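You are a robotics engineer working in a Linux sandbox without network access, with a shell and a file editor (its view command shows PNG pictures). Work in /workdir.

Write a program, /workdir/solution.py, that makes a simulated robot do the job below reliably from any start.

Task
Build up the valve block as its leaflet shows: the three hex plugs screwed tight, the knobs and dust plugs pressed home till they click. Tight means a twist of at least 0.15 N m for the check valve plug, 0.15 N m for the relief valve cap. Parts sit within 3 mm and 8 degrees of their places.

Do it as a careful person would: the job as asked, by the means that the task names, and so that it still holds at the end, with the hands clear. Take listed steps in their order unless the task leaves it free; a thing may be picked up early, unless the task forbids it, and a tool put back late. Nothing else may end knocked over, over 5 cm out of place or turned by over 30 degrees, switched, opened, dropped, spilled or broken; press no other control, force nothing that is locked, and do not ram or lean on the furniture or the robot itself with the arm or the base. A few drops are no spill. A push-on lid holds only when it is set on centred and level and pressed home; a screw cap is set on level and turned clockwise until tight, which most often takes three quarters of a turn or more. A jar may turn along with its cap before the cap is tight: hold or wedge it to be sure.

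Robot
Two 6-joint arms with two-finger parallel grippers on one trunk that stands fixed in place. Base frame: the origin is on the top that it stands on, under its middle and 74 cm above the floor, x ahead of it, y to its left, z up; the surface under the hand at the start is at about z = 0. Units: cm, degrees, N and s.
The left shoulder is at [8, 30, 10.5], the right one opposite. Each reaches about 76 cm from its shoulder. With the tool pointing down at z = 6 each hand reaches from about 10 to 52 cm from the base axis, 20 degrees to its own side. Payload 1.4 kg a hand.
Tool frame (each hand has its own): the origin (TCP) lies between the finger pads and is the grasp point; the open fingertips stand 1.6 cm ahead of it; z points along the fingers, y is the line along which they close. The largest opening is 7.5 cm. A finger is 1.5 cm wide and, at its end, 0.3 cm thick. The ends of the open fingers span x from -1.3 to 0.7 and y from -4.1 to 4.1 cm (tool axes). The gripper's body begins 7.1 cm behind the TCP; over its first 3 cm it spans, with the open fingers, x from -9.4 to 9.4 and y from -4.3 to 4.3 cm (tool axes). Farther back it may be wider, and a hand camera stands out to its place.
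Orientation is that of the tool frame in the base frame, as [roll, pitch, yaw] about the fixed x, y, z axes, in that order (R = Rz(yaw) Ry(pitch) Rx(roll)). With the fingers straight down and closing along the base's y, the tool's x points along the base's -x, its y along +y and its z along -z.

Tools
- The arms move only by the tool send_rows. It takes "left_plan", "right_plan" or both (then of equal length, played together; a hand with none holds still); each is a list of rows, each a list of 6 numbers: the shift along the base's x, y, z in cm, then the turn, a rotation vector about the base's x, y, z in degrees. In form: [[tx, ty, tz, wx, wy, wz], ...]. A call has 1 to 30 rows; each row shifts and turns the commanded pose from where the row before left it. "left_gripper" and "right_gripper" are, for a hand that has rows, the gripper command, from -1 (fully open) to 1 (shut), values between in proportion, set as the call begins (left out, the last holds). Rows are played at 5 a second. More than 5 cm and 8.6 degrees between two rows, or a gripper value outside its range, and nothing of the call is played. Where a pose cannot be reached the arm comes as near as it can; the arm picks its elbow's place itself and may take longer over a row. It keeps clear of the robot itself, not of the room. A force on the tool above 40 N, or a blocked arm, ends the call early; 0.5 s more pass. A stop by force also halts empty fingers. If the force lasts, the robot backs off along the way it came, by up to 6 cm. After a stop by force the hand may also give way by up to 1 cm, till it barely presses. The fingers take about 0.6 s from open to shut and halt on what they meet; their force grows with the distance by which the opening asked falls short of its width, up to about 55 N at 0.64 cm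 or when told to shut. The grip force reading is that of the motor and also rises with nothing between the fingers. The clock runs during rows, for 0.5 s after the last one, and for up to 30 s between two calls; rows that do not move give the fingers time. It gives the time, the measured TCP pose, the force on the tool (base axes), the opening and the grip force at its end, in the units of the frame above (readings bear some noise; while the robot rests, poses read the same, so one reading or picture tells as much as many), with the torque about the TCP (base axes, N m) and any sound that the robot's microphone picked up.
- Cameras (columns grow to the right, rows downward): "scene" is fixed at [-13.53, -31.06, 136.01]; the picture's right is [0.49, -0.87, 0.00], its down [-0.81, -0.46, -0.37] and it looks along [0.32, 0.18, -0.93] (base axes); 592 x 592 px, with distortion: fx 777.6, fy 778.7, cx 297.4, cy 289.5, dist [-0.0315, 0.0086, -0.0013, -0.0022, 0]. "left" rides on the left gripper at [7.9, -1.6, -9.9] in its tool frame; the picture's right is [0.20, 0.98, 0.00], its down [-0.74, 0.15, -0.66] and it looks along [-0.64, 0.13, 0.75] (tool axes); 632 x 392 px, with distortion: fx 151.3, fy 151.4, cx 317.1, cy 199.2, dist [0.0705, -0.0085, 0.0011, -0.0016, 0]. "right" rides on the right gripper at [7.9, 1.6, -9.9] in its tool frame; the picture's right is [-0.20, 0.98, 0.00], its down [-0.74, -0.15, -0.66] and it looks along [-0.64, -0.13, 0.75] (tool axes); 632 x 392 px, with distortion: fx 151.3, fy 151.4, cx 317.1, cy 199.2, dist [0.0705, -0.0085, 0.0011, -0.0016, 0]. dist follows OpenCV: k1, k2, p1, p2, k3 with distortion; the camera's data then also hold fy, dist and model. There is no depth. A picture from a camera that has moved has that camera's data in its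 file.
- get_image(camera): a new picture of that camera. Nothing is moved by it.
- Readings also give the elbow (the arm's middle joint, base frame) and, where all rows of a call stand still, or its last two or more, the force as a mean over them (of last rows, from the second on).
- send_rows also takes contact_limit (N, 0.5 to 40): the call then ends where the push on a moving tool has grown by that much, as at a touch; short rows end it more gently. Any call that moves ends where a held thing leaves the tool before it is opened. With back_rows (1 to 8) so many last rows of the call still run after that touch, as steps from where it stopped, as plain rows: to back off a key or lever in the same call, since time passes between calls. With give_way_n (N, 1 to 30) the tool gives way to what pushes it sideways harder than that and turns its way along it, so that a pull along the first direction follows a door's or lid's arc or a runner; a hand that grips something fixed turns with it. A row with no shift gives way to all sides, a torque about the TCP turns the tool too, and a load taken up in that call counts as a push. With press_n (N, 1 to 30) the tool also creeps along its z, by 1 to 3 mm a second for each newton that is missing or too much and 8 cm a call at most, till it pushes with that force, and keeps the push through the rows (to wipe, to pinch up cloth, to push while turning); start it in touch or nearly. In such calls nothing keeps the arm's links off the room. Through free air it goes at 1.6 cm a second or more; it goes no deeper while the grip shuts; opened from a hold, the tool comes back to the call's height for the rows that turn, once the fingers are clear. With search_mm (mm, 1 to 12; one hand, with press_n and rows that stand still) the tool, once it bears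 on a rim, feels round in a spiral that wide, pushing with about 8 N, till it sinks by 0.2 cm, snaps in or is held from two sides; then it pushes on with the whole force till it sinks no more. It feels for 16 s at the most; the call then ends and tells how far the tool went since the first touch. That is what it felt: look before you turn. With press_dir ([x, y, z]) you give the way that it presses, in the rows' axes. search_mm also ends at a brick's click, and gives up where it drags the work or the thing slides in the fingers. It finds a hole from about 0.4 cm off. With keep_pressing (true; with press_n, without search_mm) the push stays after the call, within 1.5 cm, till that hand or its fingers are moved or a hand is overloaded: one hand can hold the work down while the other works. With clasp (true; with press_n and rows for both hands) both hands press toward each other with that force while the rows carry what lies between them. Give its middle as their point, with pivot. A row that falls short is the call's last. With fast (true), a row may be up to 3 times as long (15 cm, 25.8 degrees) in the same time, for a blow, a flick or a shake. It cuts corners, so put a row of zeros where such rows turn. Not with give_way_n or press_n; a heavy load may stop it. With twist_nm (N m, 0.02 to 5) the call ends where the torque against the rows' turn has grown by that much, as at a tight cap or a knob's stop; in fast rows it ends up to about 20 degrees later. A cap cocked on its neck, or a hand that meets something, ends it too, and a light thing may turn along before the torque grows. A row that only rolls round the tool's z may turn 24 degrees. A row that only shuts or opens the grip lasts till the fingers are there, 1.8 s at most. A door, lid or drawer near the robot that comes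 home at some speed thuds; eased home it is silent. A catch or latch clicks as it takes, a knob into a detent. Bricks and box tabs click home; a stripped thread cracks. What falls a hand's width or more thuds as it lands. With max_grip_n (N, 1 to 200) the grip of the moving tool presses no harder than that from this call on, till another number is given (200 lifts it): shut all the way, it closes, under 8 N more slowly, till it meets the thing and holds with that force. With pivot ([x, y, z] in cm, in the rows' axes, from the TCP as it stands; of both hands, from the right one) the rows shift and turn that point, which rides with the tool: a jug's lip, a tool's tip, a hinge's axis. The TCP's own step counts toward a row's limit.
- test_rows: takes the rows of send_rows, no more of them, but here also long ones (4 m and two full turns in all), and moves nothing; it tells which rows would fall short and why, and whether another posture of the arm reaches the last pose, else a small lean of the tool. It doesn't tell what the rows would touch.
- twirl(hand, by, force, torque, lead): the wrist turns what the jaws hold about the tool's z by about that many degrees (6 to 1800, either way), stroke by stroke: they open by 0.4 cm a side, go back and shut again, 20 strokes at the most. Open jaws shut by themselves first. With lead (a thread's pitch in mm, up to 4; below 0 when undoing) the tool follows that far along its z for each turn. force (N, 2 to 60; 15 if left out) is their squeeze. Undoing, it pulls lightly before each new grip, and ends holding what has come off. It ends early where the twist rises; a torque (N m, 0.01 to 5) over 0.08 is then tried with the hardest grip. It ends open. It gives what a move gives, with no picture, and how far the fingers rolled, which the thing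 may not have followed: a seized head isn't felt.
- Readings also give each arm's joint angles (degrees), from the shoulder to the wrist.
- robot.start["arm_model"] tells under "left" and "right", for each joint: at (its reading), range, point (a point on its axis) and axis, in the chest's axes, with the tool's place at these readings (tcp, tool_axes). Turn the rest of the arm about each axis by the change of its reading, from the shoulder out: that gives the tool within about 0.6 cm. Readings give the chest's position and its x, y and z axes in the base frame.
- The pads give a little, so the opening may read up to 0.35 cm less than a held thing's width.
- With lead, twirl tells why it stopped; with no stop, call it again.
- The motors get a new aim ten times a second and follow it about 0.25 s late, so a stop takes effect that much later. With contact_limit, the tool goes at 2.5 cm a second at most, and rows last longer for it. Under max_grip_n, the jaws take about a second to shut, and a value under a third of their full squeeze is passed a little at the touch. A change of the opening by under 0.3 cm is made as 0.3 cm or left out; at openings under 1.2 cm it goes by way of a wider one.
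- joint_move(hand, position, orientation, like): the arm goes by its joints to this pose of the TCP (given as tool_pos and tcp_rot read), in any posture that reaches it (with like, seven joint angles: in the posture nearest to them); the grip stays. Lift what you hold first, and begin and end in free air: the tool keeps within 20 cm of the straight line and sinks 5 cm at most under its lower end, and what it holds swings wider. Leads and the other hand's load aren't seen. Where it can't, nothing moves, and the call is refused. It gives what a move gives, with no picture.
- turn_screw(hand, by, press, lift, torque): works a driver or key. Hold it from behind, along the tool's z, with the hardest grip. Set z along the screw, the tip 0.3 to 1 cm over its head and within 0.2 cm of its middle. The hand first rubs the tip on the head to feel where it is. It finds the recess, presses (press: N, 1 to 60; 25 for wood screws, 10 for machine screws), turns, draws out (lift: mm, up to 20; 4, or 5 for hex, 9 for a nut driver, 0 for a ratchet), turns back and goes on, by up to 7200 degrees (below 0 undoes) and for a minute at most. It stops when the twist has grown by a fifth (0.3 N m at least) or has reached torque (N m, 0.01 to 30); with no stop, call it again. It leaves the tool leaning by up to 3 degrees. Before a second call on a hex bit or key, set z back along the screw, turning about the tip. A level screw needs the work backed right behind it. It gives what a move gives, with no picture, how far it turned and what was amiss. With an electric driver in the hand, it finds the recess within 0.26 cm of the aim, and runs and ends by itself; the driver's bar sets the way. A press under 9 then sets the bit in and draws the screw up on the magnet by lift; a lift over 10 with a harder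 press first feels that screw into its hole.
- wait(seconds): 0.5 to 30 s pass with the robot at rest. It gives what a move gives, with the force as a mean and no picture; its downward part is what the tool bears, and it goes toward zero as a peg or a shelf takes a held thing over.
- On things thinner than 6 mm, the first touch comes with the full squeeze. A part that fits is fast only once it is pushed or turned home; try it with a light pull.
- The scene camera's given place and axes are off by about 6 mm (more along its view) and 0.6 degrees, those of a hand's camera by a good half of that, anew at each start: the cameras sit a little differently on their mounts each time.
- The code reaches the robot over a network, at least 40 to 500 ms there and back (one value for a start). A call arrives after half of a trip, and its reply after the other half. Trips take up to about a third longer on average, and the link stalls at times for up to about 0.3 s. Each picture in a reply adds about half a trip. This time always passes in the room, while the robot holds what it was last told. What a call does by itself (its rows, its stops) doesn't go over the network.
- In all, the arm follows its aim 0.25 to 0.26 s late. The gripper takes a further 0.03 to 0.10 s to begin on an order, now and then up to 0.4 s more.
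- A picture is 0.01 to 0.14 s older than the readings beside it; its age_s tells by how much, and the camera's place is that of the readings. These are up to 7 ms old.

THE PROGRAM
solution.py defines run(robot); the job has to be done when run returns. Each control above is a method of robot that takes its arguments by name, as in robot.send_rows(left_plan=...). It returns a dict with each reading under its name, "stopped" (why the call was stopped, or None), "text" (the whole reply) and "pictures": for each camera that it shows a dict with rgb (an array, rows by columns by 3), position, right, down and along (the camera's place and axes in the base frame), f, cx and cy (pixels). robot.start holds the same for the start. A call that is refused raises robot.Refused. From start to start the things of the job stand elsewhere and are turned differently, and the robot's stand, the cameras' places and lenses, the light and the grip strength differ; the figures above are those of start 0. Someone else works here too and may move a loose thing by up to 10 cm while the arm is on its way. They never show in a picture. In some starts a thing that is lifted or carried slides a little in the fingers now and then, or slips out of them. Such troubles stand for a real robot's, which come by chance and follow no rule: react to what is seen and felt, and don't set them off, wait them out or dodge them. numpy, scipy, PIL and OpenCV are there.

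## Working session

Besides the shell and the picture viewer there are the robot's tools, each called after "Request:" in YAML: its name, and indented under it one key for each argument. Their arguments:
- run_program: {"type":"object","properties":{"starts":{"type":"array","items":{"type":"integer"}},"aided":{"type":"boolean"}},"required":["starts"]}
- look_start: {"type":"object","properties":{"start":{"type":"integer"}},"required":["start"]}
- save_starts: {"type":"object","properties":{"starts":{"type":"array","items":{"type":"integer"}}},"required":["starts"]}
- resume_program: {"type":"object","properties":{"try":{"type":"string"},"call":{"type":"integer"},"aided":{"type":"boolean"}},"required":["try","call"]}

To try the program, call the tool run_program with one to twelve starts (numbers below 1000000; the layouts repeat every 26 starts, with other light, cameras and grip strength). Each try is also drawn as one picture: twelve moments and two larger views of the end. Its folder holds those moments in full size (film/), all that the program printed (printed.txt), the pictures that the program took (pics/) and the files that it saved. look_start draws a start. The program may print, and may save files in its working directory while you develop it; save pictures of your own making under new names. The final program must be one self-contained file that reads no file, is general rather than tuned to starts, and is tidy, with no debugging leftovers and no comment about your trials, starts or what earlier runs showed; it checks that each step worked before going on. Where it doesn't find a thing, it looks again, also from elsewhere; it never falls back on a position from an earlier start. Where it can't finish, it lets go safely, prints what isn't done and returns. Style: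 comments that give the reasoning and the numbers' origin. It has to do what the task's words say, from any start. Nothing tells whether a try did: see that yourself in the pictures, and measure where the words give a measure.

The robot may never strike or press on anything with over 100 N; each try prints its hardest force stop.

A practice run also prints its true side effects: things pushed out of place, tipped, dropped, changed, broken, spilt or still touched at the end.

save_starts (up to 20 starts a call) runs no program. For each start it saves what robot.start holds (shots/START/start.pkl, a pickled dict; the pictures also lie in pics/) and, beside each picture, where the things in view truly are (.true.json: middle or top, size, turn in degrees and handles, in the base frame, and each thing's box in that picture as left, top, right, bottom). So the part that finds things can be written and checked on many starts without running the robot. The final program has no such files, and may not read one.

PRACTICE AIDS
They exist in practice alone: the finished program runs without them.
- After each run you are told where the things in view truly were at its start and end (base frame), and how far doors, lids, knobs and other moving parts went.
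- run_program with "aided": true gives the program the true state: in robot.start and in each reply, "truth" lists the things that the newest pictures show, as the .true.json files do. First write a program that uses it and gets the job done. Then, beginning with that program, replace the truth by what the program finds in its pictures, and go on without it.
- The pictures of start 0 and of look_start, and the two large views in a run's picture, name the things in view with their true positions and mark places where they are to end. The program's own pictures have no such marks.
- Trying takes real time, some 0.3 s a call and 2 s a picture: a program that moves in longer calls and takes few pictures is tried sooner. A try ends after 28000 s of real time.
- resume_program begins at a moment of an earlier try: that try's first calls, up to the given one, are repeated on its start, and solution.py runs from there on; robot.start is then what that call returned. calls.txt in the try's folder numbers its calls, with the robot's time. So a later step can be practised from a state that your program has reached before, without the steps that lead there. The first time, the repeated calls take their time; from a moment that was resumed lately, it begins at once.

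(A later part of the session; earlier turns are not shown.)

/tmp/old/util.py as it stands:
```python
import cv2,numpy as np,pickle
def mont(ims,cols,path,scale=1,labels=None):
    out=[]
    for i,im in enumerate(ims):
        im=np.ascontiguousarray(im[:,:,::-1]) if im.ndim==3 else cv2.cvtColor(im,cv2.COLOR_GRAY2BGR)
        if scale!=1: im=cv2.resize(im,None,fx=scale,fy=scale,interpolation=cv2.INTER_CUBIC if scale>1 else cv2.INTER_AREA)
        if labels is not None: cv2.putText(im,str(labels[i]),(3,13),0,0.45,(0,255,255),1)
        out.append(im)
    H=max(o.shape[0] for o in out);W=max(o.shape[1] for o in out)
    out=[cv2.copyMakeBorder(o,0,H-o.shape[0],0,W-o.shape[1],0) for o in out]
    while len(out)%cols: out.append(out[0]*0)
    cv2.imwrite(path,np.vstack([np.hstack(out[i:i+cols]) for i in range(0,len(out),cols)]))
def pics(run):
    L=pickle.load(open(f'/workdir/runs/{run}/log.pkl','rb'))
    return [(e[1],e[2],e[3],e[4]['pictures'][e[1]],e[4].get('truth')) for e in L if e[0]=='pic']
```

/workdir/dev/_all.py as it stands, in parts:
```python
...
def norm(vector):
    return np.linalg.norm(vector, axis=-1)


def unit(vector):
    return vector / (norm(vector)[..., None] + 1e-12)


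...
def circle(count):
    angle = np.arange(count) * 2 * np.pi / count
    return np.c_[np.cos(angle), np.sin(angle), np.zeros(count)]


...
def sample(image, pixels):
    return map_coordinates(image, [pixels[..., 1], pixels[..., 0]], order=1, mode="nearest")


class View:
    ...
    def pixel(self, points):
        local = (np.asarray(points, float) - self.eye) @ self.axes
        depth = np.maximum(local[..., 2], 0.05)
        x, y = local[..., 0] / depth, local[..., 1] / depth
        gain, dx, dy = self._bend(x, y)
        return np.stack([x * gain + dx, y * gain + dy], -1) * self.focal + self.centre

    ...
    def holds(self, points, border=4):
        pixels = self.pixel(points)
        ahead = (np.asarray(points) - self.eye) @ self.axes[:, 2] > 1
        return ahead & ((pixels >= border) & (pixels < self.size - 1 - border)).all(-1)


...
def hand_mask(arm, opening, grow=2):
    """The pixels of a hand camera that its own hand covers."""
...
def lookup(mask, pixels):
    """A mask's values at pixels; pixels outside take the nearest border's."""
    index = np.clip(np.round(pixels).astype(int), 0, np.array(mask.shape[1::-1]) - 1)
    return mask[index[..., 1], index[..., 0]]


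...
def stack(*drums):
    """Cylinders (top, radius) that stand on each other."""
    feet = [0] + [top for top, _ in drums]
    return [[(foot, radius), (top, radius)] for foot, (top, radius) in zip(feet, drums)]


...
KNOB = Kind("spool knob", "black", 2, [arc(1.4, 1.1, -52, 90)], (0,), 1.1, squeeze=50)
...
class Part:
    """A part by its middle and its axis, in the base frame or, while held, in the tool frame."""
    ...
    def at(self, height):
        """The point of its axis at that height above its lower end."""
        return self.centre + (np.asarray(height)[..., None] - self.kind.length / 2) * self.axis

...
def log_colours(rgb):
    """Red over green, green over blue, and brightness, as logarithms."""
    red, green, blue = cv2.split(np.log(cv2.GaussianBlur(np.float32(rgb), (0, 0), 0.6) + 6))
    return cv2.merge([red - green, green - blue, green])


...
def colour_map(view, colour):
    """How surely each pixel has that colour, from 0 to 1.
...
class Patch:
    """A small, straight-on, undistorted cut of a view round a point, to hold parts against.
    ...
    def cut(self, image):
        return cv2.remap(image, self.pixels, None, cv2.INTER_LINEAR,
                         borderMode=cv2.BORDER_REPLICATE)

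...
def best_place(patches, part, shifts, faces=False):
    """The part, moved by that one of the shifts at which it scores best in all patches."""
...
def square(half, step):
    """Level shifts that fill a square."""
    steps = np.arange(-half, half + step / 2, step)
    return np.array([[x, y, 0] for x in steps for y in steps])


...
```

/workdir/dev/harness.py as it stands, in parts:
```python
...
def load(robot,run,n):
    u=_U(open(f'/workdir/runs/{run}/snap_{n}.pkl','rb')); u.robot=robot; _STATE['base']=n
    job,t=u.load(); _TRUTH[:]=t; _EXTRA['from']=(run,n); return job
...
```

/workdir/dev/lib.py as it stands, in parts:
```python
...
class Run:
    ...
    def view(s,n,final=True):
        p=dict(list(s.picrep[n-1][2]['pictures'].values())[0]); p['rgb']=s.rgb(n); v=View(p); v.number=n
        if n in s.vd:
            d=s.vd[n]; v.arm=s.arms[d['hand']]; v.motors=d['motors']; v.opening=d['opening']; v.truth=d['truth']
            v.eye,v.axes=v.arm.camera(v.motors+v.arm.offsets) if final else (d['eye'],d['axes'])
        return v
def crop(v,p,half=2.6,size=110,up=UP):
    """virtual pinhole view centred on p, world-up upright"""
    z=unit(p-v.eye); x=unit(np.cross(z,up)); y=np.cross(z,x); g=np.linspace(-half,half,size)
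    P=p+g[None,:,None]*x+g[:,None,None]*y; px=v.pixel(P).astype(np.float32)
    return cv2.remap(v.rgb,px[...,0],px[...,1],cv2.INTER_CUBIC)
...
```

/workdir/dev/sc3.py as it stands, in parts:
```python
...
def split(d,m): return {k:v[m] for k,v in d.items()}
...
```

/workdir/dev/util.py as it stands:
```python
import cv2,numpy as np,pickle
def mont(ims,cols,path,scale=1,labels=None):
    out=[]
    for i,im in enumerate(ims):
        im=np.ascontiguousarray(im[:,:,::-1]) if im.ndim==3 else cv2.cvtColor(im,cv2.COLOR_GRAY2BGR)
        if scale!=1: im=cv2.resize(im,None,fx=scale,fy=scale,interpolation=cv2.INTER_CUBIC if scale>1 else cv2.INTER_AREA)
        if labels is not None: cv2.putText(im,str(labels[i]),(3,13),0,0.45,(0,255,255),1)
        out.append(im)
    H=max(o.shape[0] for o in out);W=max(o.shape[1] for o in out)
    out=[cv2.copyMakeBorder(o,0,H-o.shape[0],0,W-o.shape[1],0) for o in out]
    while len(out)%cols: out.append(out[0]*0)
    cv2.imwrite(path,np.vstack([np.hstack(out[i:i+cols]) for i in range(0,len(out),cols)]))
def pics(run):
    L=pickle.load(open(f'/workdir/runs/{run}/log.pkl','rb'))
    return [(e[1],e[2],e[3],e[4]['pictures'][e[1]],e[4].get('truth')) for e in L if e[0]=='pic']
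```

```bash
cd /workdir/dev && cat n.sh sum.py; W=170 ./n.sh 036 216 1 100000 | grep -n "FIT" | tail -8
```

```text
#!/bin/bash
# n.sh run start from to  : notes between calls
awk -v a=$3 -v b=$4 '{c=substr($1,2)+0} c>=a&&c<=b' /workdir/runs/$(printf %03d $1)_start$2/notes.txt | grep -v SNAP | sed -E 's/ +/ /g; s/(plan_grip).*-> /\1 /; s/(take) grip\([^)]*\)/\1/; s/(recheck) <[^>]*>/\1/; s/ [0-9]+s\]/]/' | cut -c1-${W:-190}
import sys,glob,re
n=int(sys.argv[1]); only=[int(x) for x in sys.argv[2:]]
for d in sorted(glob.glob(f'/workdir/runs/{n:03d}_start*'),key=lambda d:int(d.split('start')[1])):
    s=int(d.split('start')[1])
    if only and s not in only: continue
    try: L=open(d+'/notes.txt').read().split('\n')
    except Exception: print(d,'no notes'); continue
    P=open(d+'/printed.txt').read().strip().split('\n')
    print(f'== {s} (L{s%26})',' | '.join(P[-3:])[-230:])
    seat='';hs=[];out=[]
    for l in L:
        m=re.match(r'\[(\d+) p(\d+) (\d+)s\]\s+(.*)',l)
        if not m: continue
        c,p,t,x=m.groups(); o=None
        if x.startswith('FIT'):
            seat=x[4:].split(']')[0].replace('valve ','').replace('check','ck').replace('relief','rel')+']'
        elif x.startswith('height'): hs.append(x.split()[1])
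        elif x.startswith('lower'):
            if len(hs)>2: o='hops '+' '.join(hs)
            hs=[]
        elif x.startswith('!!'): o=x+(' hops '+' '.join(hs) if hs else ''); hs=[]
        elif x.startswith(('STOP','SEARCH','NOTE')): o=x[:90]
        elif x.startswith('set_down'): o='set_down'
        elif x.startswith('heard') and 'snap' not in x: o=x
        elif x.startswith('recheck'):
            m=re.search(r'truth-belief \[(.*?)\] tilt (\d+)',x); r=x.split('->')[1]
            mt=re.search(r'\] t(\d+)',r)
            if r.strip().startswith('None'): o='recheck gone '+(m.group(0) if m else '')
            elif m and (max(abs(float(v)) for v in m.group(1).split())>0.55 or ('ball' not in x and min(abs(int(m.group(2))-int(mt.group(1))),abs(180-int(m.group(2))-int(mt.group(1))) if 'spring' in x or 'ring' in x else 999)>8)): o='recheck '+r[:130]
        elif x.startswith('hover'):
            m=re.search(r'w ([\d.]+) truth-belief\(tool\) \[(.*?)\] tilt (\d+)',x)
            if m and (max(abs(float(v)) for v in m.group(2).split())>0.5 or ('ball' not in seat and x.startswith('hover') and 6<int(m.group(3))<174)): o=x[:5]+' '+m.group(0)
        elif x.startswith(('fit','tighten')):
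            m=re.search(r'truth \[(.*?)\] tilt (\d+)',x)
            if m:
                v=[float(v) for v in m.group(1).split()]; tl=int(m.group(2))
                if max(map(abs,v))>0.33 or ('ball' not in seat and 6<tl<174): o='BAD '+x[:5]+' '+m.group(0)
            m=re.search(r'-> (\d+)',x)
            if m and not 950<int(m.group(1))<1250: o=(o or '')+' turned '+m.group(1)
        if o: out.append(f'  [{c} p{p}] {seat} '+re.sub(r'\s+',' ',o))
    lim=int(__import__('os').environ.get('LIM',14))
    print('\n'.join(out[:lim])+(f'\n  ... {len(out)-lim} more' if len(out)>lim else '')) if out else None
```

```bash
cd /workdir/dev && W=175 ./n.sh 36 216 990 1330 | grep -v "height\|touch\|look_at" | head -70
```

```text
[990 p131] lower left [spool knob +3.3] -> None | 
[991 p131] push 8 -> True | ([28.8, -6.9, 9.35], [0.4, 0.2, 11.1], None, 2.64)
[992 p131] push 14 -> True | ([28.79, -6.89, 9.25], [0.1, -1.0, 17.2], None, 2.64)
[993 p131] heard snap
[993 p131] push 20 -> True | ([28.78, -6.85, 9.07], [0.4, 0.5, 21.1], 'snap', 2.64)
[994 p131] press_home left [spool knob +3.3] -> None | 
[996 p131] fit [spool knob +3.3] -> None | pic131 truth [-0.13 -0.05 0.1 ] tilt 0
[996 p131] FIT [spool knob -3.3] cpu 102
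[999 p132] find_hole <spool knob [ 49.45 -44.48 1.25] t0 g3.3 m0.65> pic132 pic23 pic27 pic22 -> False | [0. 0. 1.]
[999 p132] recheck pic132 -> <spool knob [ 49.61 -44.48 1.25] t0 g3.3 m0.65> | None DOUBT
[1003 p134] find_hole <spool knob [ 49.61 -44.48 1.25] t0 g3.6 m0.68> pic132 pic133 pic134 pic132 pic23 pic27 -> False | [0. 0. 1.]
[1003 p134] recheck pic132 pic133 pic134 -> <spool knob [ 49.61 -44.48 1.25] t0 g3.6 m0.68> | None DOUBT
[1003 p134] examine <spool knob [ 49.61 -44.48 1.25] t0 g3.3 m0.65> pic132 -> None | 
[1005 p135] find_hole <spool knob [ 49.61 -44.48 1.25] t0 g3.6 m0.70> pic135 pic132 pic132 pic134 -> False | [0. 0. 1.]
[1005 p135] recheck pic135 -> <spool knob [ 49.57 -44.48 1.25] t0 g3.6 m0.70> | None DOUBT
[1010 p136] look <spool knob [ 49.62 -44.52 1.25] t0 g3.5 m0.68> shift [0. 0.05 0. ] None
[1020 p137] in_hand right pic137 -> <spool knob [-0.31 -0. 0.82] t180 g2.3 m0.58> | shift [-0.4 0. -0. ]
[1020 p137] take <spool knob [ 49.62 -44.52 1.25] t0 g3.6 m0.70> pic135 -> None | pic137 w 2.71 
[1023 p138] in_hand right pic138 0.85 -> <spool knob [-0.28 -0. 0.82] t180 g2.2 m0.54> | shift [0.03 0. 0. ]
[1023 p138] hover right [spool knob -3.3] -> | pic138 w 2.68 local [ 0.06 0.06 -0.05]
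[1073 p138] lower right [spool knob -3.3] -> None | 
[1074 p138] push 8 -> True | ([27.75, -14.16, 8.67], [-1.1, -0.6, 3.3], None, 2.68)
[1075 p138] push 14 -> True | ([27.45, -14.36, 7.8], [-1.9, -0.4, 0.7], None, 2.68)
[1076 p138] push 20 -> True | ([27.36, -14.42, 6.85], [-1.4, -0.3, 1.2], None, 2.68)
[1077 p138] push 26 -> True | ([27.31, -14.42, 6.08], [-1.9, -1.3, 4.7], None, 2.68)
[1078 p138] push 31 -> True | ([27.31, -14.42, 6.04], [-1.7, -1.6, 9.8], None, 2.68)
[1079 p138] push 35 -> True | ([27.3, -14.43, 6.02], [-0.4, -0.4, 14.0], None, 2.68)
[1080 p138] !! press_home Trouble the spool knob did not click
[1080 p138] RECOVER
[1081 p138] plan_rest right [spool knob -3.3] -> [ 29.1 -20.06 8.37] <spool knob [ 28.8 -19.55 7.37] t134 g0.0 m0.00> | 
[1092 p139] set_down right [spool knob -3.3] -> <spool knob [ 28.8 -19.55 7.37] t134 g2.0 m2.00> | 
[1092 p139] FIT [spool knob -3.3] cpu 108
[1094 p140] find_hole <spool knob [ 28.87 -20.29 7.37] t134 g2.4 m0.46> pic140 -> False | [-0.36 0.62 -0.69]
[1094 p140] recheck pic140 -> <spool knob [ 28.87 -20.29 7.37] t134 g2.4 m0.46> | None DOUBT
[1098 p142] find_hole <spool knob [ 28.67 -19.55 7.37] t134 g2.5 m0.49> pic140 pic141 pic142 pic140 -> False | [-0.36 0.62 -0.69]
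[1098 p142] recheck pic140 pic141 pic142 -> <spool knob [ 28.83 -20.15 7.37] t134 g2.5 m0.49> | None DOUBT
[1098 p142] examine <spool knob [ 28.87 -20.29 7.37] t134 g2.4 m0.46> pic140 -> None | 
[1100 p143] find_hole <spool knob [ 28.83 -20.22 7.37] t134 g2.9 m0.56> pic143 pic142 pic140 pic141 -> False | [-0.36 0.62 -0.69]
[1100 p143] recheck pic143 -> <spool knob [ 28.83 -20.22 7.37] t134 g2.9 m0.56> | None DOUBT
[1102 p144] look <spool knob [ 28.88 -20.27 7.37] t134 g2.6 m0.50> shift [ 0.05 -0.05 0. ] None
[1108 p145] in_hand right pic145 -> <spool knob [-0.06 0. 1.3 ] t89 g2.1 m0.52> | shift [-0.22 -0. 0.2 ]
[1108 p145] take <spool knob [ 28.88 -20.27 7.37] t134 g2.9 m0.56> pic143 -> None | pic145 w 2.66 
[1108 p145] plan_rest right [spool knob -3.3] -> [ 29.25 -20.33 8.52] <spool knob [ 28.8 -19.55 7.58] t45 g0.0 m0.00> | 
[1119 p146] set_down right [spool knob -3.3] -> <spool knob [ 28.8 -19.55 7.58] t45 g2.0 m2.00> | 
[1122 p147] find_hole <spool knob [ 28.74 -19.69 7.58] t45 g2.9 m0.56> pic147 -> False | [-0.35 0.62 0.7 ]
[1122 p147] recheck pic147 -> <spool knob [ 28.74 -19.69 7.58] t45 g2.9 m0.56> | None DOUBT
[1126 p149] find_hole <spool knob [ 28.74 -19.69 7.58] t45 g2.5 m0.49> pic147 pic148 pic149 pic147 -> False | [-0.35 0.62 0.7 ]
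[1126 p149] recheck pic147 pic148 pic149 -> <spool knob [ 28.74 -19.69 7.58] t45 g2.5 m0.49> | None DOUBT
[1126 p149] examine <spool knob [ 28.74 -19.69 7.58] t45 g2.9 m0.56> pic147 -> None | 
[1128 p150] find_hole <spool knob [ 28.74 -19.69 7.58] t45 g2.9 m0.55> pic150 pic147 pic148 pic149 -> False | [-0.35 0.62 0.7 ]
[1128 p150] recheck pic150 -> <spool knob [ 28.74 -19.73 7.58] t45 g2.9 m0.55> | None DOUBT
[1130 p151] look <spool knob [ 28.74 -19.67 7.58] t45 g2.5 m0.48> shift [0. 0.05 0. ] None
[1134 p152] in_hand right pic152 -> <spool knob [-0.23 -0. 1.13] t135 g0.7 m0.17> | shift [-0.18 -0. -0. ]
[1134 p152] take <spool knob [ 28.74 -19.67 7.58] t45 g2.9 m0.55> pic150 -> None | pic152 w 2.68 
[1134 p152] plan_rest right [spool knob -3.3] -> [ 20.52 -49.33 1.96] <spool knob [ 21. -50.15 1.25] t0 g0.0 m0.00> | 
[1141 p152] set_down right [spool knob -3.3] -> <spool knob [ 21. -50.15 1.25] t0 g2.0 m2.00> | 
[1143 p153] find_hole <spool knob [ 20.7 -50.05 1.25] t0 g3.2 m0.60> pic153 -> False | [0. 0. 1.]
[1143 p153] recheck pic153 -> <spool knob [ 20.7 -50.05 1.25] t0 g3.2 m0.60> | None DOUBT
[1147 p155] find_hole <spool knob [ 20.8 -50.05 1.25] t0 g3.4 m0.65> pic153 pic154 pic155 pic153 -> False | [0. 0. 1.]
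[1147 p155] recheck pic153 pic154 pic155 -> <spool knob [ 20.72 -50.05 1.25] t0 g3.4 m0.65> | None DOUBT
[1147 p155] examine <spool knob [ 20.7 -50.05 1.25] t0 g3.2 m0.60> pic153 -> None | 
[1149 p156] find_hole <spool knob [ 20.72 -50.05 1.25] t0 g3.0 m0.57> pic156 pic153 pic153 pic154 -> False | [0. 0. 1.]
[1149 p156] recheck pic156 -> <spool knob [ 20.84 -49.93 1.25] t0 g3.0 m0.57> | None DOUBT
[1155 p157] look <spool knob [ 20.83 -49.92 1.25] t0 g2.5 m0.48> shift [0.05 0. 0. ] None
[1160 p158] in_hand right pic158 -> <spool knob [-0.01 0. 0.98] t180 g2.0 m0.50> | shift [-0.06 -0. -0. ]
[1160 p158] take <spool knob [ 20.83 -49.92 1.25] t0 g3.0 m0.57> pic156 -> None | pic158 w 2.6 
[1163 p159] in_hand right pic159 0.85 -> <spool knob [0. 0. 0.98] t180 g2.3 m0.58> | shift [ 0.01 0. -0. ]
[1163 p159] hover right [spool knob -3.3] -> | pic159 w 2.6 local [ 0.05 0.1 -0.03]
[1232 p159] !! lower Trouble the spool knob does not go in
[1232 p159] RECOVER
```

```bash
cd /workdir/dev && cat zoom.py; ls *.py | tr '\n' ' '; ls ../runs | awk -F_ '{print $1}' | uniq -c | tr '\n' ' '
```

```text
from lib import *
import sys
def zoom(rn,ns,cols=6,k=2.0,box=(115,235,265,375)):
    r=Run(rn); mont([cv2.resize(r.rgb(n)[box[0]:box[1],box[2]:box[3]],None,fx=k,fy=k,interpolation=cv2.INTER_CUBIC) for n in ns if n<=len(r.files)],cols,'../v/a.png',1,ns)
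if __name__=='__main__': zoom((int(sys.argv[1]),int(sys.argv[2])),eval(sys.argv[3]))
_all.py a.py b1.py b2.py b3.py c1.py c2.py c3.py c4.py c5.py calls.py cam.py d1.py dead.py dead2.py e1.py e10.py e11.py e12.py e2.py e3.py e4.py e5.py e6.py e7.py e8.py e9.py ed.py ev.py exp1.py exp2.py exp3.py exp4.py f1.py f2.py f3.py fake.py fe.py g1.py g2.py g3.py g4.py g5.py harness.py hd.py hs.py job.py kin.py kn.py l1.py lib.py lines.py lint.py m1.py mini.py miss.py moved.py mv.py p1.py p2.py posecache.py posecache2.py poseeval.py poseeval2.py poseset.py pp.py recal.py reg.py ring.py rs.py rt.py sc.py sc2.py sc3.py sc4.py sc5.py selfc.py st.py stand.py stock.py sum.py t1.py t2.py t3.py t4.py t5.py tr.py tr2.py trk.py tt.py util.py why.py why2.py why3.py ws.py x.py zoom.py       1 002       1 004       1 005       2 006       1 007       1 008       3 009       8 010       2 011       1 012       1 013       1 014       1 015       1 016       1 017       1 018       1 019       1 020       1 021       1 022       1 023       1 024       1 025       1 026       1 027       6 028       8 029       3 030      10 031      10 032      10 033      12 034      10 035      10 036 
```

```bash
cd /workdir/dev && export OMP_NUM_THREADS=1 && cat > kn2.py <<'E'
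from lib import *
r=Run((36,216))
ims=[];lab=[]
for n,p in [(132,(49.6,-44.5,1.4)),(133,(49.6,-44.5,1.4)),(134,(49.6,-44.5,1.4)),(135,(49.6,-44.5,1.4)),(136,(49.6,-44.5,1.4))]+[(n,(28.8,-20.1,7.5)) for n in (140,141,142,143,144)]+[(n,(28.75,-19.7,7.5)) for n in (147,148,149,150,151)]+[(n,(20.8,-50,1.4)) for n in (153,154,155,156,157)]:
    v=r.view(n,False); c=crop(v,np.array(p),2.4,190).astype(float); c=np.clip(255*(c/255)**0.6*1.3,0,255).astype(np.uint8)
    w=v.eye-p; ims.append(c); lab.append(f'{n} az{np.degrees(np.arctan2(w[1],w[0])):.0f} el{np.degrees(np.arcsin(unit(w)[2])):.0f} d{norm(w):.0f}')
mont(ims,5,'../v/a.png',1,lab)
E
python kn2.py
```

```text
(no output)
```

View /workdir/v/a.png

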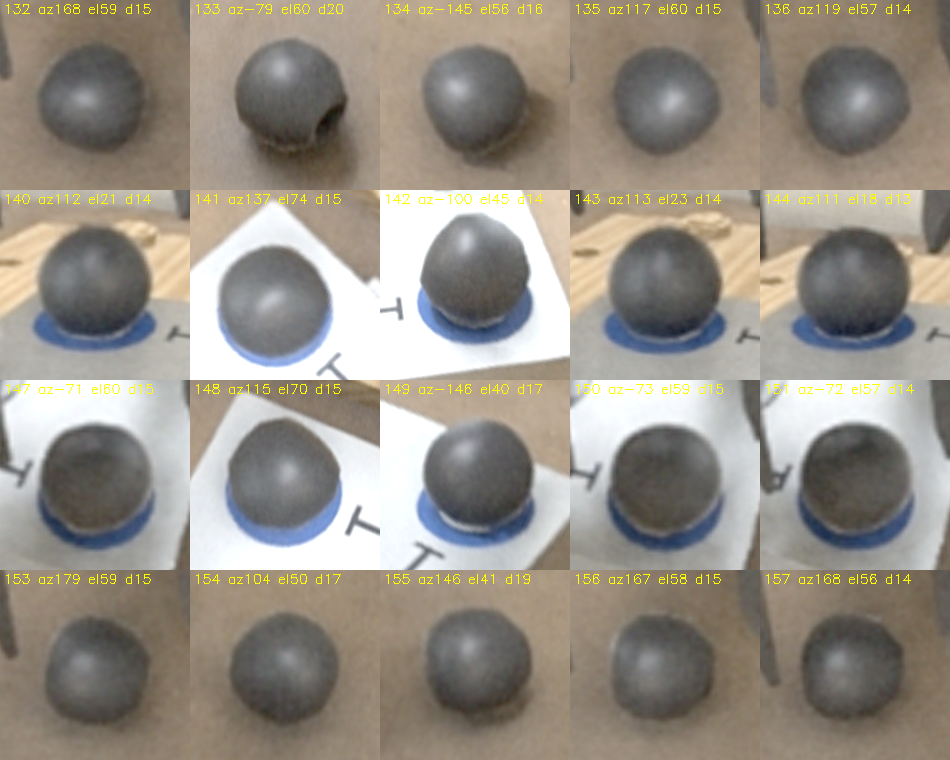

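```bash
cd /workdir/dev && for s in "36 212" "36 220" "36 213" "35 240" "35 252"; do echo "== $s"; W=150 ./n.sh $s 1 100000 | awk '/FIT \[spool knob/{p=1} /FIT \[red/{p=0} p' | grep -v "height\|touch\|look\|push\|recheck\|in_hand\|plan_rest\|examine\|heard\|hover\|False | \[0. 0. 1.\]" | head -16; done; grep -h -i "knob" ../shots/{4,8}/pics/*scene*.true.json | head -5; python - <<'E'
import json,glob
for L in range(26):
    for f in glob.glob(f'/workdir/shots/{L}/pics/*scene*.true.json'):
        d=json.load(open(f)); d=d if isinstance(d,list) else d.get('things',d)
        for t in d:
            if 'knob' in t['name'] and t.get('tilt',0)>3: print(L,t)
E
```

```text
== 36 212
[781 p112] FIT [spool knob +3.3] cpu 93
[807 p118] take <spool knob [45. 5.08 1.25] t0 g3.3 m0.64> pic116 -> None | pic118 w 2.79 truth-belief(tool) [ 0.61 0.07 -0.34] tilt 51
[881 p119] !! lower Trouble the spool knob does not go in
[881 p119] RECOVER
[892 p120] set_down right [spool knob +3.3] -> <spool knob [ 28.85 -39.47 7.42] t110 g2.0 m2.00> | 
[892 p120] FIT [spool knob +3.3] cpu 106
[894 p121] find_hole <spool knob [ 28.39 -39.87 7.42] t110 g1.7 m0.35> pic121 -> False | [ 0.47 0.81 -0.34]
[899 p123] find_hole <spool knob [ 28.75 -39.35 7.42] t110 g2.0 m0.39> pic121 pic122 pic123 pic121 -> False | [ 0.47 0.81 -0.34]
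[901 p124] find_hole <spool knob [ 28.39 -40.07 7.42] t110 g2.2 m0.44> pic124 pic123 pic122 pic121 -> False | [ 0.47 0.81 -0.34]
[913 p126] take <spool knob [ 28.37 -40.15 7.42] t110 g2.2 m0.44> pic124 -> None | pic126 w 2.75 truth-belief(tool) [ 0.49 0.09 -0.7 ] tilt 84
[925 p127] set_down right [spool knob +3.3] -> <spool knob [ 28.88 -20.65 7.61] t23 g2.0 m2.00> | 
[927 p128] find_hole <spool knob [ 28.81 -20.78 7.61] t23 g2.7 m0.52> pic128 -> False | [ 0.03 -0.39 0.92]
[931 p130] find_hole <spool knob [ 28.78 -20.71 7.42] t111 g2.5 m0.49> pic128 pic129 pic130 pic128 -> True | [-0.82 -0.44 -0.36]
[934 p131] find_hole <spool knob [ 28.98 -20.65 7.42] t110 g2.6 m0.51> pic131 pic129 pic128 pic130 -> True | [-0.81 -0.48 -0.33]
[943 p133] take <spool knob [ 28.95 -20.55 7.42] t110 g2.6 m0.51> pic131 -> None | pic133 w 2.62 truth-belief(tool) [ 0.54 -0.03 -0.71] tilt 112
[954 p134] set_down right [spool knob +3.3] -> <spool knob [ 28.9 -20.63 7.61] t20 g2.0 m2.00> | 
== 36 220
[802 p120] FIT [spool knob +3.3] cpu 86
[830 p126] take <spool knob [14.09 21.09 1.25] t0 g3.8 m0.73> pic124 -> None | pic126 w 2.66 truth-belief(tool) [-0.31 0.07 0.09] tilt 0
[842 p127] lower left [spool knob +3.3] -> None | 
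[846 p127] press_home left [spool knob +3.3] -> None | 
[848 p127] fit [spool knob +3.3] -> None | pic127 truth [-0.2 0.06 0.1 ] tilt 0
[848 p127] FIT [spool knob -3.3] cpu 89
[851 p128] find_hole <spool knob [ 47.46 -46.89 1.24] t172 g2.9 m0.56> pic128 pic29 pic26 pic24 -> True | [-0.14 -0.06 -0.99]
[853 p129] find_hole <spool knob [ 46.7 -46.9 1.24] t174 g2.6 m0.51> pic129 pic128 pic29 pic26 -> True | [-0.09 -0.06 -0.99]
[866 p131] take <spool knob [ 47.57 -46.86 1.24] t174 g2.6 m0.51> pic129 -> None | pic131 w 2.66 truth-belief(tool) [ 0.04 -0.11 -0.66] tilt 180
[876 p132] set_down right [spool knob -3.3] -> <spool knob [ 28.92 -19.63 7.48] t85 g2.0 m2.00> | 
[878 p133] find_hole <spool knob [ 28.98 -20.1 7.48] t85 g2.2 m0.42> pic133 -> False | [-0.53 0.85 0.08]
[882 p135] find_hole <spool knob [ 28.82 -19.78 7.48] t85 g2.2 m0.44> pic133 pic134 pic135 pic133 -> False | [-0.53 0.85 0.08]
[884 p136] find_hole <spool knob [ 29.02 -20.34 7.48] t85 g2.8 m0.54> pic136 pic135 pic134 pic133 -> False | [-0.53 0.85 0.08]
[892 p138] take <spool knob [ 29.13 -20.5 7.48] t85 g2.8 m0.54> pic136 -> None | pic138 w 2.66 truth-belief(tool) [ 0.65 -0.16 -0.74] tilt 85
[895 p138] STOP right stopped in row 4 (right hand): the arm was blocked; the commanded pose is now the measured one []
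[904 p138] set_down right [spool knob -3.3] -> <spool knob [ 15. -50.28 1.25] t0 g2.0 m2.00> | 
== 36 213
[986 p129] FIT [spool knob +3.3] cpu 117
[1011 p135] take <spool knob [40.62 -9.16 1.25] t0 g3.5 m0.67> pic133 -> None | pic135 w 2.65 
[1027 p136] lower right [spool knob +3.3] -> None | 
[1031 p136] press_home right [spool knob +3.3] -> None | 
[1033 p136] fit [spool knob +3.3] -> None | pic136 no truth
[1033 p136] FIT [spool knob -3.3] cpu 121
[1033 p136] SEARCH spool knob None
[1033 p136] STOCK
[1070 p154] search spool knob None -> None | 
[1074 p155] find_hole <spool knob [46.21 7.07 1.24] t172 g2.7 m0.56> pic155 pic151 pic150 pic145 -> True | [ 0.11 -0.08 -0.99]
[1078 p157] find_hole <spool knob [46.15 6.77 1.24] t173 g1.7 m0.32> pic157 pic155 pic151 pic150 -> True | [-0.07 -0.1 -0.99]
[1097 p159] take <spool knob [46.19 6.79 1.24] t173 g1.7 m0.32> pic157 -> None | pic159 w 2.65 truth-belief(tool) [-0.41 -0. 0.5 ] tilt 177
[1097 p159] RECOVER
[1098 p159] RECOVER
[1099 p159] RECOVER
[1100 p159] RECOVER
== 35 240
[834 p118] FIT [spool knob +3.3] cpu 103
[858 p124] take <spool knob [34.15 22.62 3.05] t0 g4.1 m0.78> pic122 -> None | pic124 w 2.69 truth-belief(tool) [ 0.07 0.07 -0.03] tilt 1
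[873 p125] lower left [spool knob +3.3] -> None | 
[877 p125] press_home left [spool knob +3.3] -> None | 
[879 p125] fit [spool knob +3.3] -> None | pic125 truth [-0.09 0.06 0.1 ] tilt 0
[879 p125] FIT [spool knob -3.3] cpu 107
[901 p131] take <spool knob [ 14.66 -18.37 1.25] t0 g3.8 m0.73> pic129 -> None | pic131 w 2.62 truth-belief(tool) [0.19 0.04 0.02] tilt 0
[907 p132] lower right [spool knob -3.3] -> None | 
[910 p132] press_home right [spool knob -3.3] -> None | 
[912 p132] fit [spool knob -3.3] -> None | pic132 truth [-0.09 0.06 0.1 ] tilt 0
== 35 252
[779 p112] FIT [spool knob +3.3] cpu 84
[814 p120] take <spool knob [19.24 7.38 1.25] t0 g3.1 m0.61> pic118 -> None | pic120 w 2.64 truth-belief(tool) [0. 0.05 0.12] tilt 0
[822 p121] lower left [spool knob +3.3] -> None | 
[825 p121] press_home left [spool knob +3.3] -> None | 
[827 p121] fit [spool knob +3.3] -> None | pic121 truth [-0.21 0. 0.1 ] tilt 0
[827 p121] FIT [spool knob -3.3] cpu 97
[850 p127] take <spool knob [ 14.95 -16.69 1.25] t0 g3.0 m0.57> pic125 -> None | pic127 w 2.65 truth-belief(tool) [0.11 0.09 0.05] tilt 0
[856 p128] lower right [spool knob -3.3] -> None | 
[860 p128] press_home right [spool knob -3.3] -> None | 
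[862 p128] fit [spool knob -3.3] -> None | pic128 truth [-0.2 0. 0.1] tilt 0
{"time_s": 0.0, "things": [{"name": "steel ball", "centre": [17.2, -8.9, 1.0], "size": [1.9, 1.9, 1.9], "yaw": -122.0, "tilt": 0, "foot_top_z": [0.0, 1.9], "box": [234, 312, 243, 321]}, {"name": "check spring", "centre": [15.7, -20.7, 1.0], "size": [1.8, 1.7, 2.0], "yaw": -62.0, "tilt": 0, "foot_top_z": [0.0, 2.0], "box": [287, 326, 296, 336]}, {"name": "check valve o-ring", "centre": [22.3, 2.2, 2.9], "size": [3.3, 3.3, 0.6], "yaw": -90.0, "tilt": 0, "foot_top_z": [2.6, 3.2], "box": [184, 278, 198, 291]}, {"name": "return spring", "centre": [18.2, -33.6, 1.1], "size": [1.4, 1.4, 2.2], "yaw": -79.0, "tilt": 0, "foot_top_z": [0.0, 2.2], "box": [348, 324, 356, 332]}, {"name": "valve spool", "centre": [39.7, -4.0, 4.5], "size": [1.6, 1.6, 7.7], "yaw": -90.0, "tilt": 0, "foot_top_z": [0.6, 8.3], "box": [229, 205, 239, 222]}, {"name": "steel ball", "centre": [46.9, -61.9, 1.0], "size": [1.9, 1.9, 1.9], "yaw": -157.0, "tilt": 0, "foot_top_z": [0.0, 1.9], "box": [487, 223, 495, 231]}, {"name": "check spring", "centre": [15.4, -47.4, 1.0], "size": [1.8, 1.7, 2.0], "yaw": -9.0, "tilt": 0, "foot_top_z": [0.0, 2.0], "box": [410, 345, 419, 355]}, {"name": "check valve o-ring", "centre": [22.3, -62.6, 2.9], "size": [3.3, 3.3, 0.6], "yaw": -90.0, "tilt": 0, "foot_top_z": [2.6, 3.2], "box": [483, 320, 498, 334]}, {"name": "return spring", "centre": [18.1, -61.3, 1.1], "size": [1.4, 1.4, 2.2], "yaw": -88.0, "tilt": 0, "foot_top_z": [0.0, 2.2], "box": [476, 342, 485, 351]}, {"name": "valve spool", "centre": [39.7, -56.4, 4.5], "size": [1.6, 1.6, 7.7], "yaw": -90.0, "tilt": 0, "foot_top_z": [0.6, 8.3], "box": [462, 237, 474, 254]}, {"name": "relief poppet", "centre": [17.7, -4.4, 0.9], "size": [2.3, 2.3, 1.8], "yaw":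 70.0, "tilt": 0, "foot_top_z": [0.0, 1.8], "box": [213, 305, 224, 317]}, {"name": "relief spring", "centre": [33.3, -16.4, 1.4], "size": [2.2, 2.1, 2.7], "yaw": 11.0, "tilt": 0, "foot_top_z": [0.0, 2.7], "box": [279, 246, 289, 259]}, {"name": "relief valve o-ring", "centre": [33.9, -62.6, 2.9], "size": [3.7, 3.7, 0.6], "yaw": -90.0, "tilt": 0, "foot_top_z": [2.6, 3.2], "box": [485, 269, 501, 284]}, {"name": "check valve plug", "centre": [48.2, -1.2, 1.4], "size": [3.6, 3.5, 2.7], "yaw": 49.0, "tilt": 0, "foot_top_z": [0.0, 2.7], "box": [222, 177, 238, 193]}, {"name": "spool knob", "centre": [44.6, 5.0, 1.4], "size": [2.8, 2.8, 2.5], "yaw": -75.0, "tilt": 52, "foot_top_z": [-0.9, 3.6], "box": [194, 190, 207, 202]}, {"name": "dust plug", "centre": [16.5, -39.1, 1.2], "size": [2.4, 2.3, 2.3], "yaw": 170.0, "tilt": 0, "foot_top_z": [0.0, 2.3], "box": [371, 334, 382, 345]}]}
{"time_s": 0.0, "things": [{"name": "steel ball", "centre": [36.7, -8.9, 1.0], "size": [1.9, 1.9, 1.9], "yaw": -7.0, "tilt": 0, "foot_top_z": [0.0, 1.9], "box": [250, 262, 259, 272]}, {"name": "check spring", "centre": [12.9, 18.6, 1.0], "size": [1.8, 1.7, 2.0], "yaw": 158.0, "tilt": 0, "foot_top_z": [0.0, 2.0], "box": [220, 446, 231, 457]}, {"name": "check valve o-ring", "centre": [22.3, 22.2, 2.9], "size": [3.3, 3.3, 0.6], "yaw": -90.0, "tilt": 0, "foot_top_z": [2.6, 3.2], "box": [166, 415, 183, 433]}, {"name": "return spring", "centre": [39.1, 20.7, 2.9], "size": [1.4, 1.4, 2.2], "yaw": 142.0, "tilt": 0, "foot_top_z": [1.8, 4.0], "box": [121, 346, 132, 356]}, {"name": "valve spool", "centre": [39.7, 16.0, 4.5], "size": [1.6, 1.6, 7.7], "yaw": -90.0, "tilt": 0, "foot_top_z": [0.6, 8.3], "box": [134, 322, 150, 339]}, {"name": "steel ball", "centre": [45.3, -38.6, 1.0], "size": [1.9, 1.9, 1.9], "yaw": -113.0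, "tilt": 0, "foot_top_z": [0.0, 1.9], "box": [327, 153, 333, 161]}, {"name": "check spring", "centre": [41.3, -16.6, 1.0], "size": [1.8, 1.7, 2.0], "yaw": -25.0, "tilt": 0, "foot_top_z": [0.0, 2.0], "box": [264, 223, 273, 234]}, {"name": "return spring", "centre": [23.1, -33.1, 2.9], "size": [1.4, 1.4, 2.2], "yaw": 15.0, "tilt": 0, "foot_top_z": [1.8, 4.0], "box": [383, 229, 391, 240]}, {"name": "valve spool", "centre": [40.0, -35.6, 4.5], "size": [1.6, 1.6, 7.7], "yaw": -91.0, "tilt": 0, "foot_top_z": [0.6, 8.3], "box": [335, 158, 344, 181]}, {"name": "relief poppet", "centre": [22.1, 15.6, 2.7], "size": [2.3, 2.3, 1.8], "yaw": -131.0, "tilt": 0, "foot_top_z": [1.8, 3.6], "box": [198, 394, 211, 407]}, {"name": "relief spring", "centre": [35.5, 3.8, 1.0], "size": [2.2, 2.1, 2.7], "yaw": -22.0, "tilt": 90, "foot_top_z": [-0.3, 2.4], "box": [202, 304, 218, 318]}, {"name": "relief valve o-ring", "centre": [34.1, -41.8, 2.9], "size": [3.7, 3.7, 0.6], "yaw": -91.0, "tilt": 0, "foot_top_z": [2.6, 3.2], "box": [371, 168, 385, 183]}, {"name": "check valve plug", "centre": [14.7, 9.6, 1.4], "size": [3.6, 3.5, 2.7], "yaw": 68.0, "tilt": 0, "foot_top_z": [0.0, 2.7], "box": [247, 400, 266, 420]}, {"name": "spool knob", "centre": [45.1, 16.2, 1.3], "size": [2.8, 2.8, 2.5], "yaw": 83.0, "tilt": 0, "foot_top_z": [0.0, 2.5], "box": [122, 309, 137, 323]}, {"name": "dust plug", "centre": [50.3, 18.8, 1.2], "size": [2.4, 2.3, 2.3], "yaw": 36.0, "tilt": 0, "foot_top_z": [0.0, 2.3], "box": [97, 300, 110, 312]}, {"name": "check valve plug", "centre": [17.9, -8.5, 1.4], "size": [3.6, 3.5, 2.7], "yaw": -42.0, "tilt": 0, "foot_top_z": [0.0, 2.7], "box": [308, 324, 326, 343]}]}
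4 {'name': 'spool knob', 'centre': [44.6, 5.0, 1.4], 'size': [2.8, 2.8, 2.5], 'yaw': -75.0, 'tilt': 52, 'foot_top_z': [-0.9, 3.6], 'box': [194, 190, 207, 202]}
5 {'name': 'spool knob', 'centre': [46.1, 6.9, 1.3], 'size': [2.8, 2.8, 2.5], 'yaw': 83.0, 'tilt': 180, 'foot_top_z': [0.0, 2.5], 'box': [226, 178, 241, 194]}
12 {'name': 'spool knob', 'centre': [47.4, -47.1, 1.3], 'size': [2.8, 2.8, 2.5], 'yaw': -120.0, 'tilt': 180, 'foot_top_z': [0.0, 2.5]}
22 {'name': 'spool knob', 'centre': [33.0, 28.9, 1.3], 'size': [2.8, 2.8, 2.5], 'yaw': 36.0, 'tilt': 180, 'foot_top_z': [0.0, 2.5], 'box': [113, 144, 129, 159]}
```

```bash
cd /workdir/dev && export OMP_NUM_THREADS=1 && cat > kn3.py <<'E'
from lib import *
import glob
out=[]
for d in sorted(glob.glob('/workdir/runs/03[1-6]_start*')):
    name=d.split('/')[-1]
    try: r=Run(name)
    except Exception as e: continue
    if not hasattr(r,'block'): continue
    for n,e in r.vd.items():
        if 'parts' not in e: continue
        for kn,c,ax,per in e['parts']:
            if kn!='spool knob' or e.get('load') and e['load'][0]=='spool knob': continue
            if not e.get('seat') or e['seat'][0]!='spool knob': continue
            if norm(e['eye']-c)>27: continue
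            v=r.view(n,False)
            if not v.holds(c,12): continue
            v.hidden=hand_mask(v.arm,v.opening)
            if lookup(v.hidden,v.pixel(c[None]))[0]: continue
            T=[t for t in (e['truth'] or []) if t['name']=='spool knob' and norm(np.array(t['centre'])-c)<1.8]
            k=Part(KNOB,c,ax); p=Patch(v,k.centre,2.0,0.12); p.known*=1-p.cut(np.float32(v.hidden>0))
            f=best_place([p],k,square(0.8,0.1))
            if f.match<0.25: continue
            out.append(dict(run=name,n=n,tilt=T[0]['tilt'] if T else None,middle=f.at(KNOB.waist),eye=v.eye,rgb=p.cut(v.rgb),ray=p.ray,plane=p.plane,range=p.range,half=p.half,black=p.cut(colour_map(v,'black')),axis=ax))
pickle.dump(out,open('knobs.pkl','wb')); print(len(out))
from collections import Counter
print(Counter(o['tilt'] for o in out))
E
time python kn3.py
```

```text
630
Counter({None: 299, 0: 233, 180: 20, 52: 15, 82: 5, 69: 5, 101: 5, 77: 5, 87: 5, 73: 5, 95: 5, 85: 5, 84: 5, 112: 5, 22: 5, 86: 5, 136: 3})
real	0m31.742s
user	0m29.867s
sys	0m1.410s
```

```bash
cd /workdir/dev && export OMP_NUM_THREADS=1 && cat > kn4.py <<'E'
from lib import *
D=pickle.load(open('knobs.pkl','rb'))
def proj(o,P):
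    way=P-o['eye']; sc=o['range']/0.12/(way@o['ray']); return (way@o['plane'].T)*sc[...,None]+o['half']
def det(o,lo,hi,R=0.68,k=3):
    aside=square(1.0,0.04)[:,:2]; aside=aside[(norm(aside)<hi)&(norm(aside)>=lo)]
    light=log_colours(o['rgb'])[...,2]
    ways=aside@o['plane']-np.sqrt(1-norm(aside)**2)[:,None]*o['ray']
    first=unit(np.cross(ways,o['plane'][0])); spokes=circle(8)[:,:2]@np.stack([first,np.cross(ways,first)],1)
    hole,flat=(sample(light,proj(o,o['middle']+KNOB.waist*ways[:,None]+r*spokes)) for r in (0.2,R))
    depth=np.sort(flat,1)[:,:k].mean(1)-hole.mean(1); i=depth.argmax()
    return depth[i],ways[i],np.degrees(np.arcsin(norm(aside[i])))
if __name__=='__main__':
    rows=[]
    for o in D:
        a=det(o,0,0.92); b=det(o,0.92,0.99); o['a'],o['b']=a,b
    U=[o for o in D if o['tilt']==0]
    for key in 'ab': print(key,np.percentile([o[key][0] for o in U],[50,90,99,100]))
    S=sorted([o for o in D if o['a'][0]<0.48],key=lambda o:-o['b'][0])[:24]+sorted([o for o in D if o['a'][0]<0.6],key=lambda o:-o['a'][0])[:16]
    ims=[];lab=[]
    for j,o in enumerate(S):
        key='b' if j<24 else 'a'
        c=o['rgb'].astype(float); c=np.clip(255*(c/255)**0.6*1.3,0,255).astype(np.uint8); h=o['half']; c=cv2.resize(c[h-16:h+17,h-16:h+17],(132,132),interpolation=cv2.INTER_CUBIC)
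        p=(proj(o,o['middle']+1.1*o[key][1])-h+16.5)*4; cv2.circle(c,tuple(int(x) for x in p),2,(255,0,0),-1)
        ims.append(c); lab.append(f"{o['run'][1:3]}/{o['run'][9:]}/{o['n']} t{o['tilt'] if o['tilt'] is not None else '?'}"); cv2.putText(c,f"{o[key][0]:.2f} {o[key][2]:.0f} z{o[key][1][2]:.1f}",(2,128),0,0.42,(0,0,255))
    mont(ims,8,'../v/a.png',1,lab)
E
python kn4.py
```

```text
a [0.06 0.15 0.3  0.37]
b [0.06 0.13 0.24 0.31]
```

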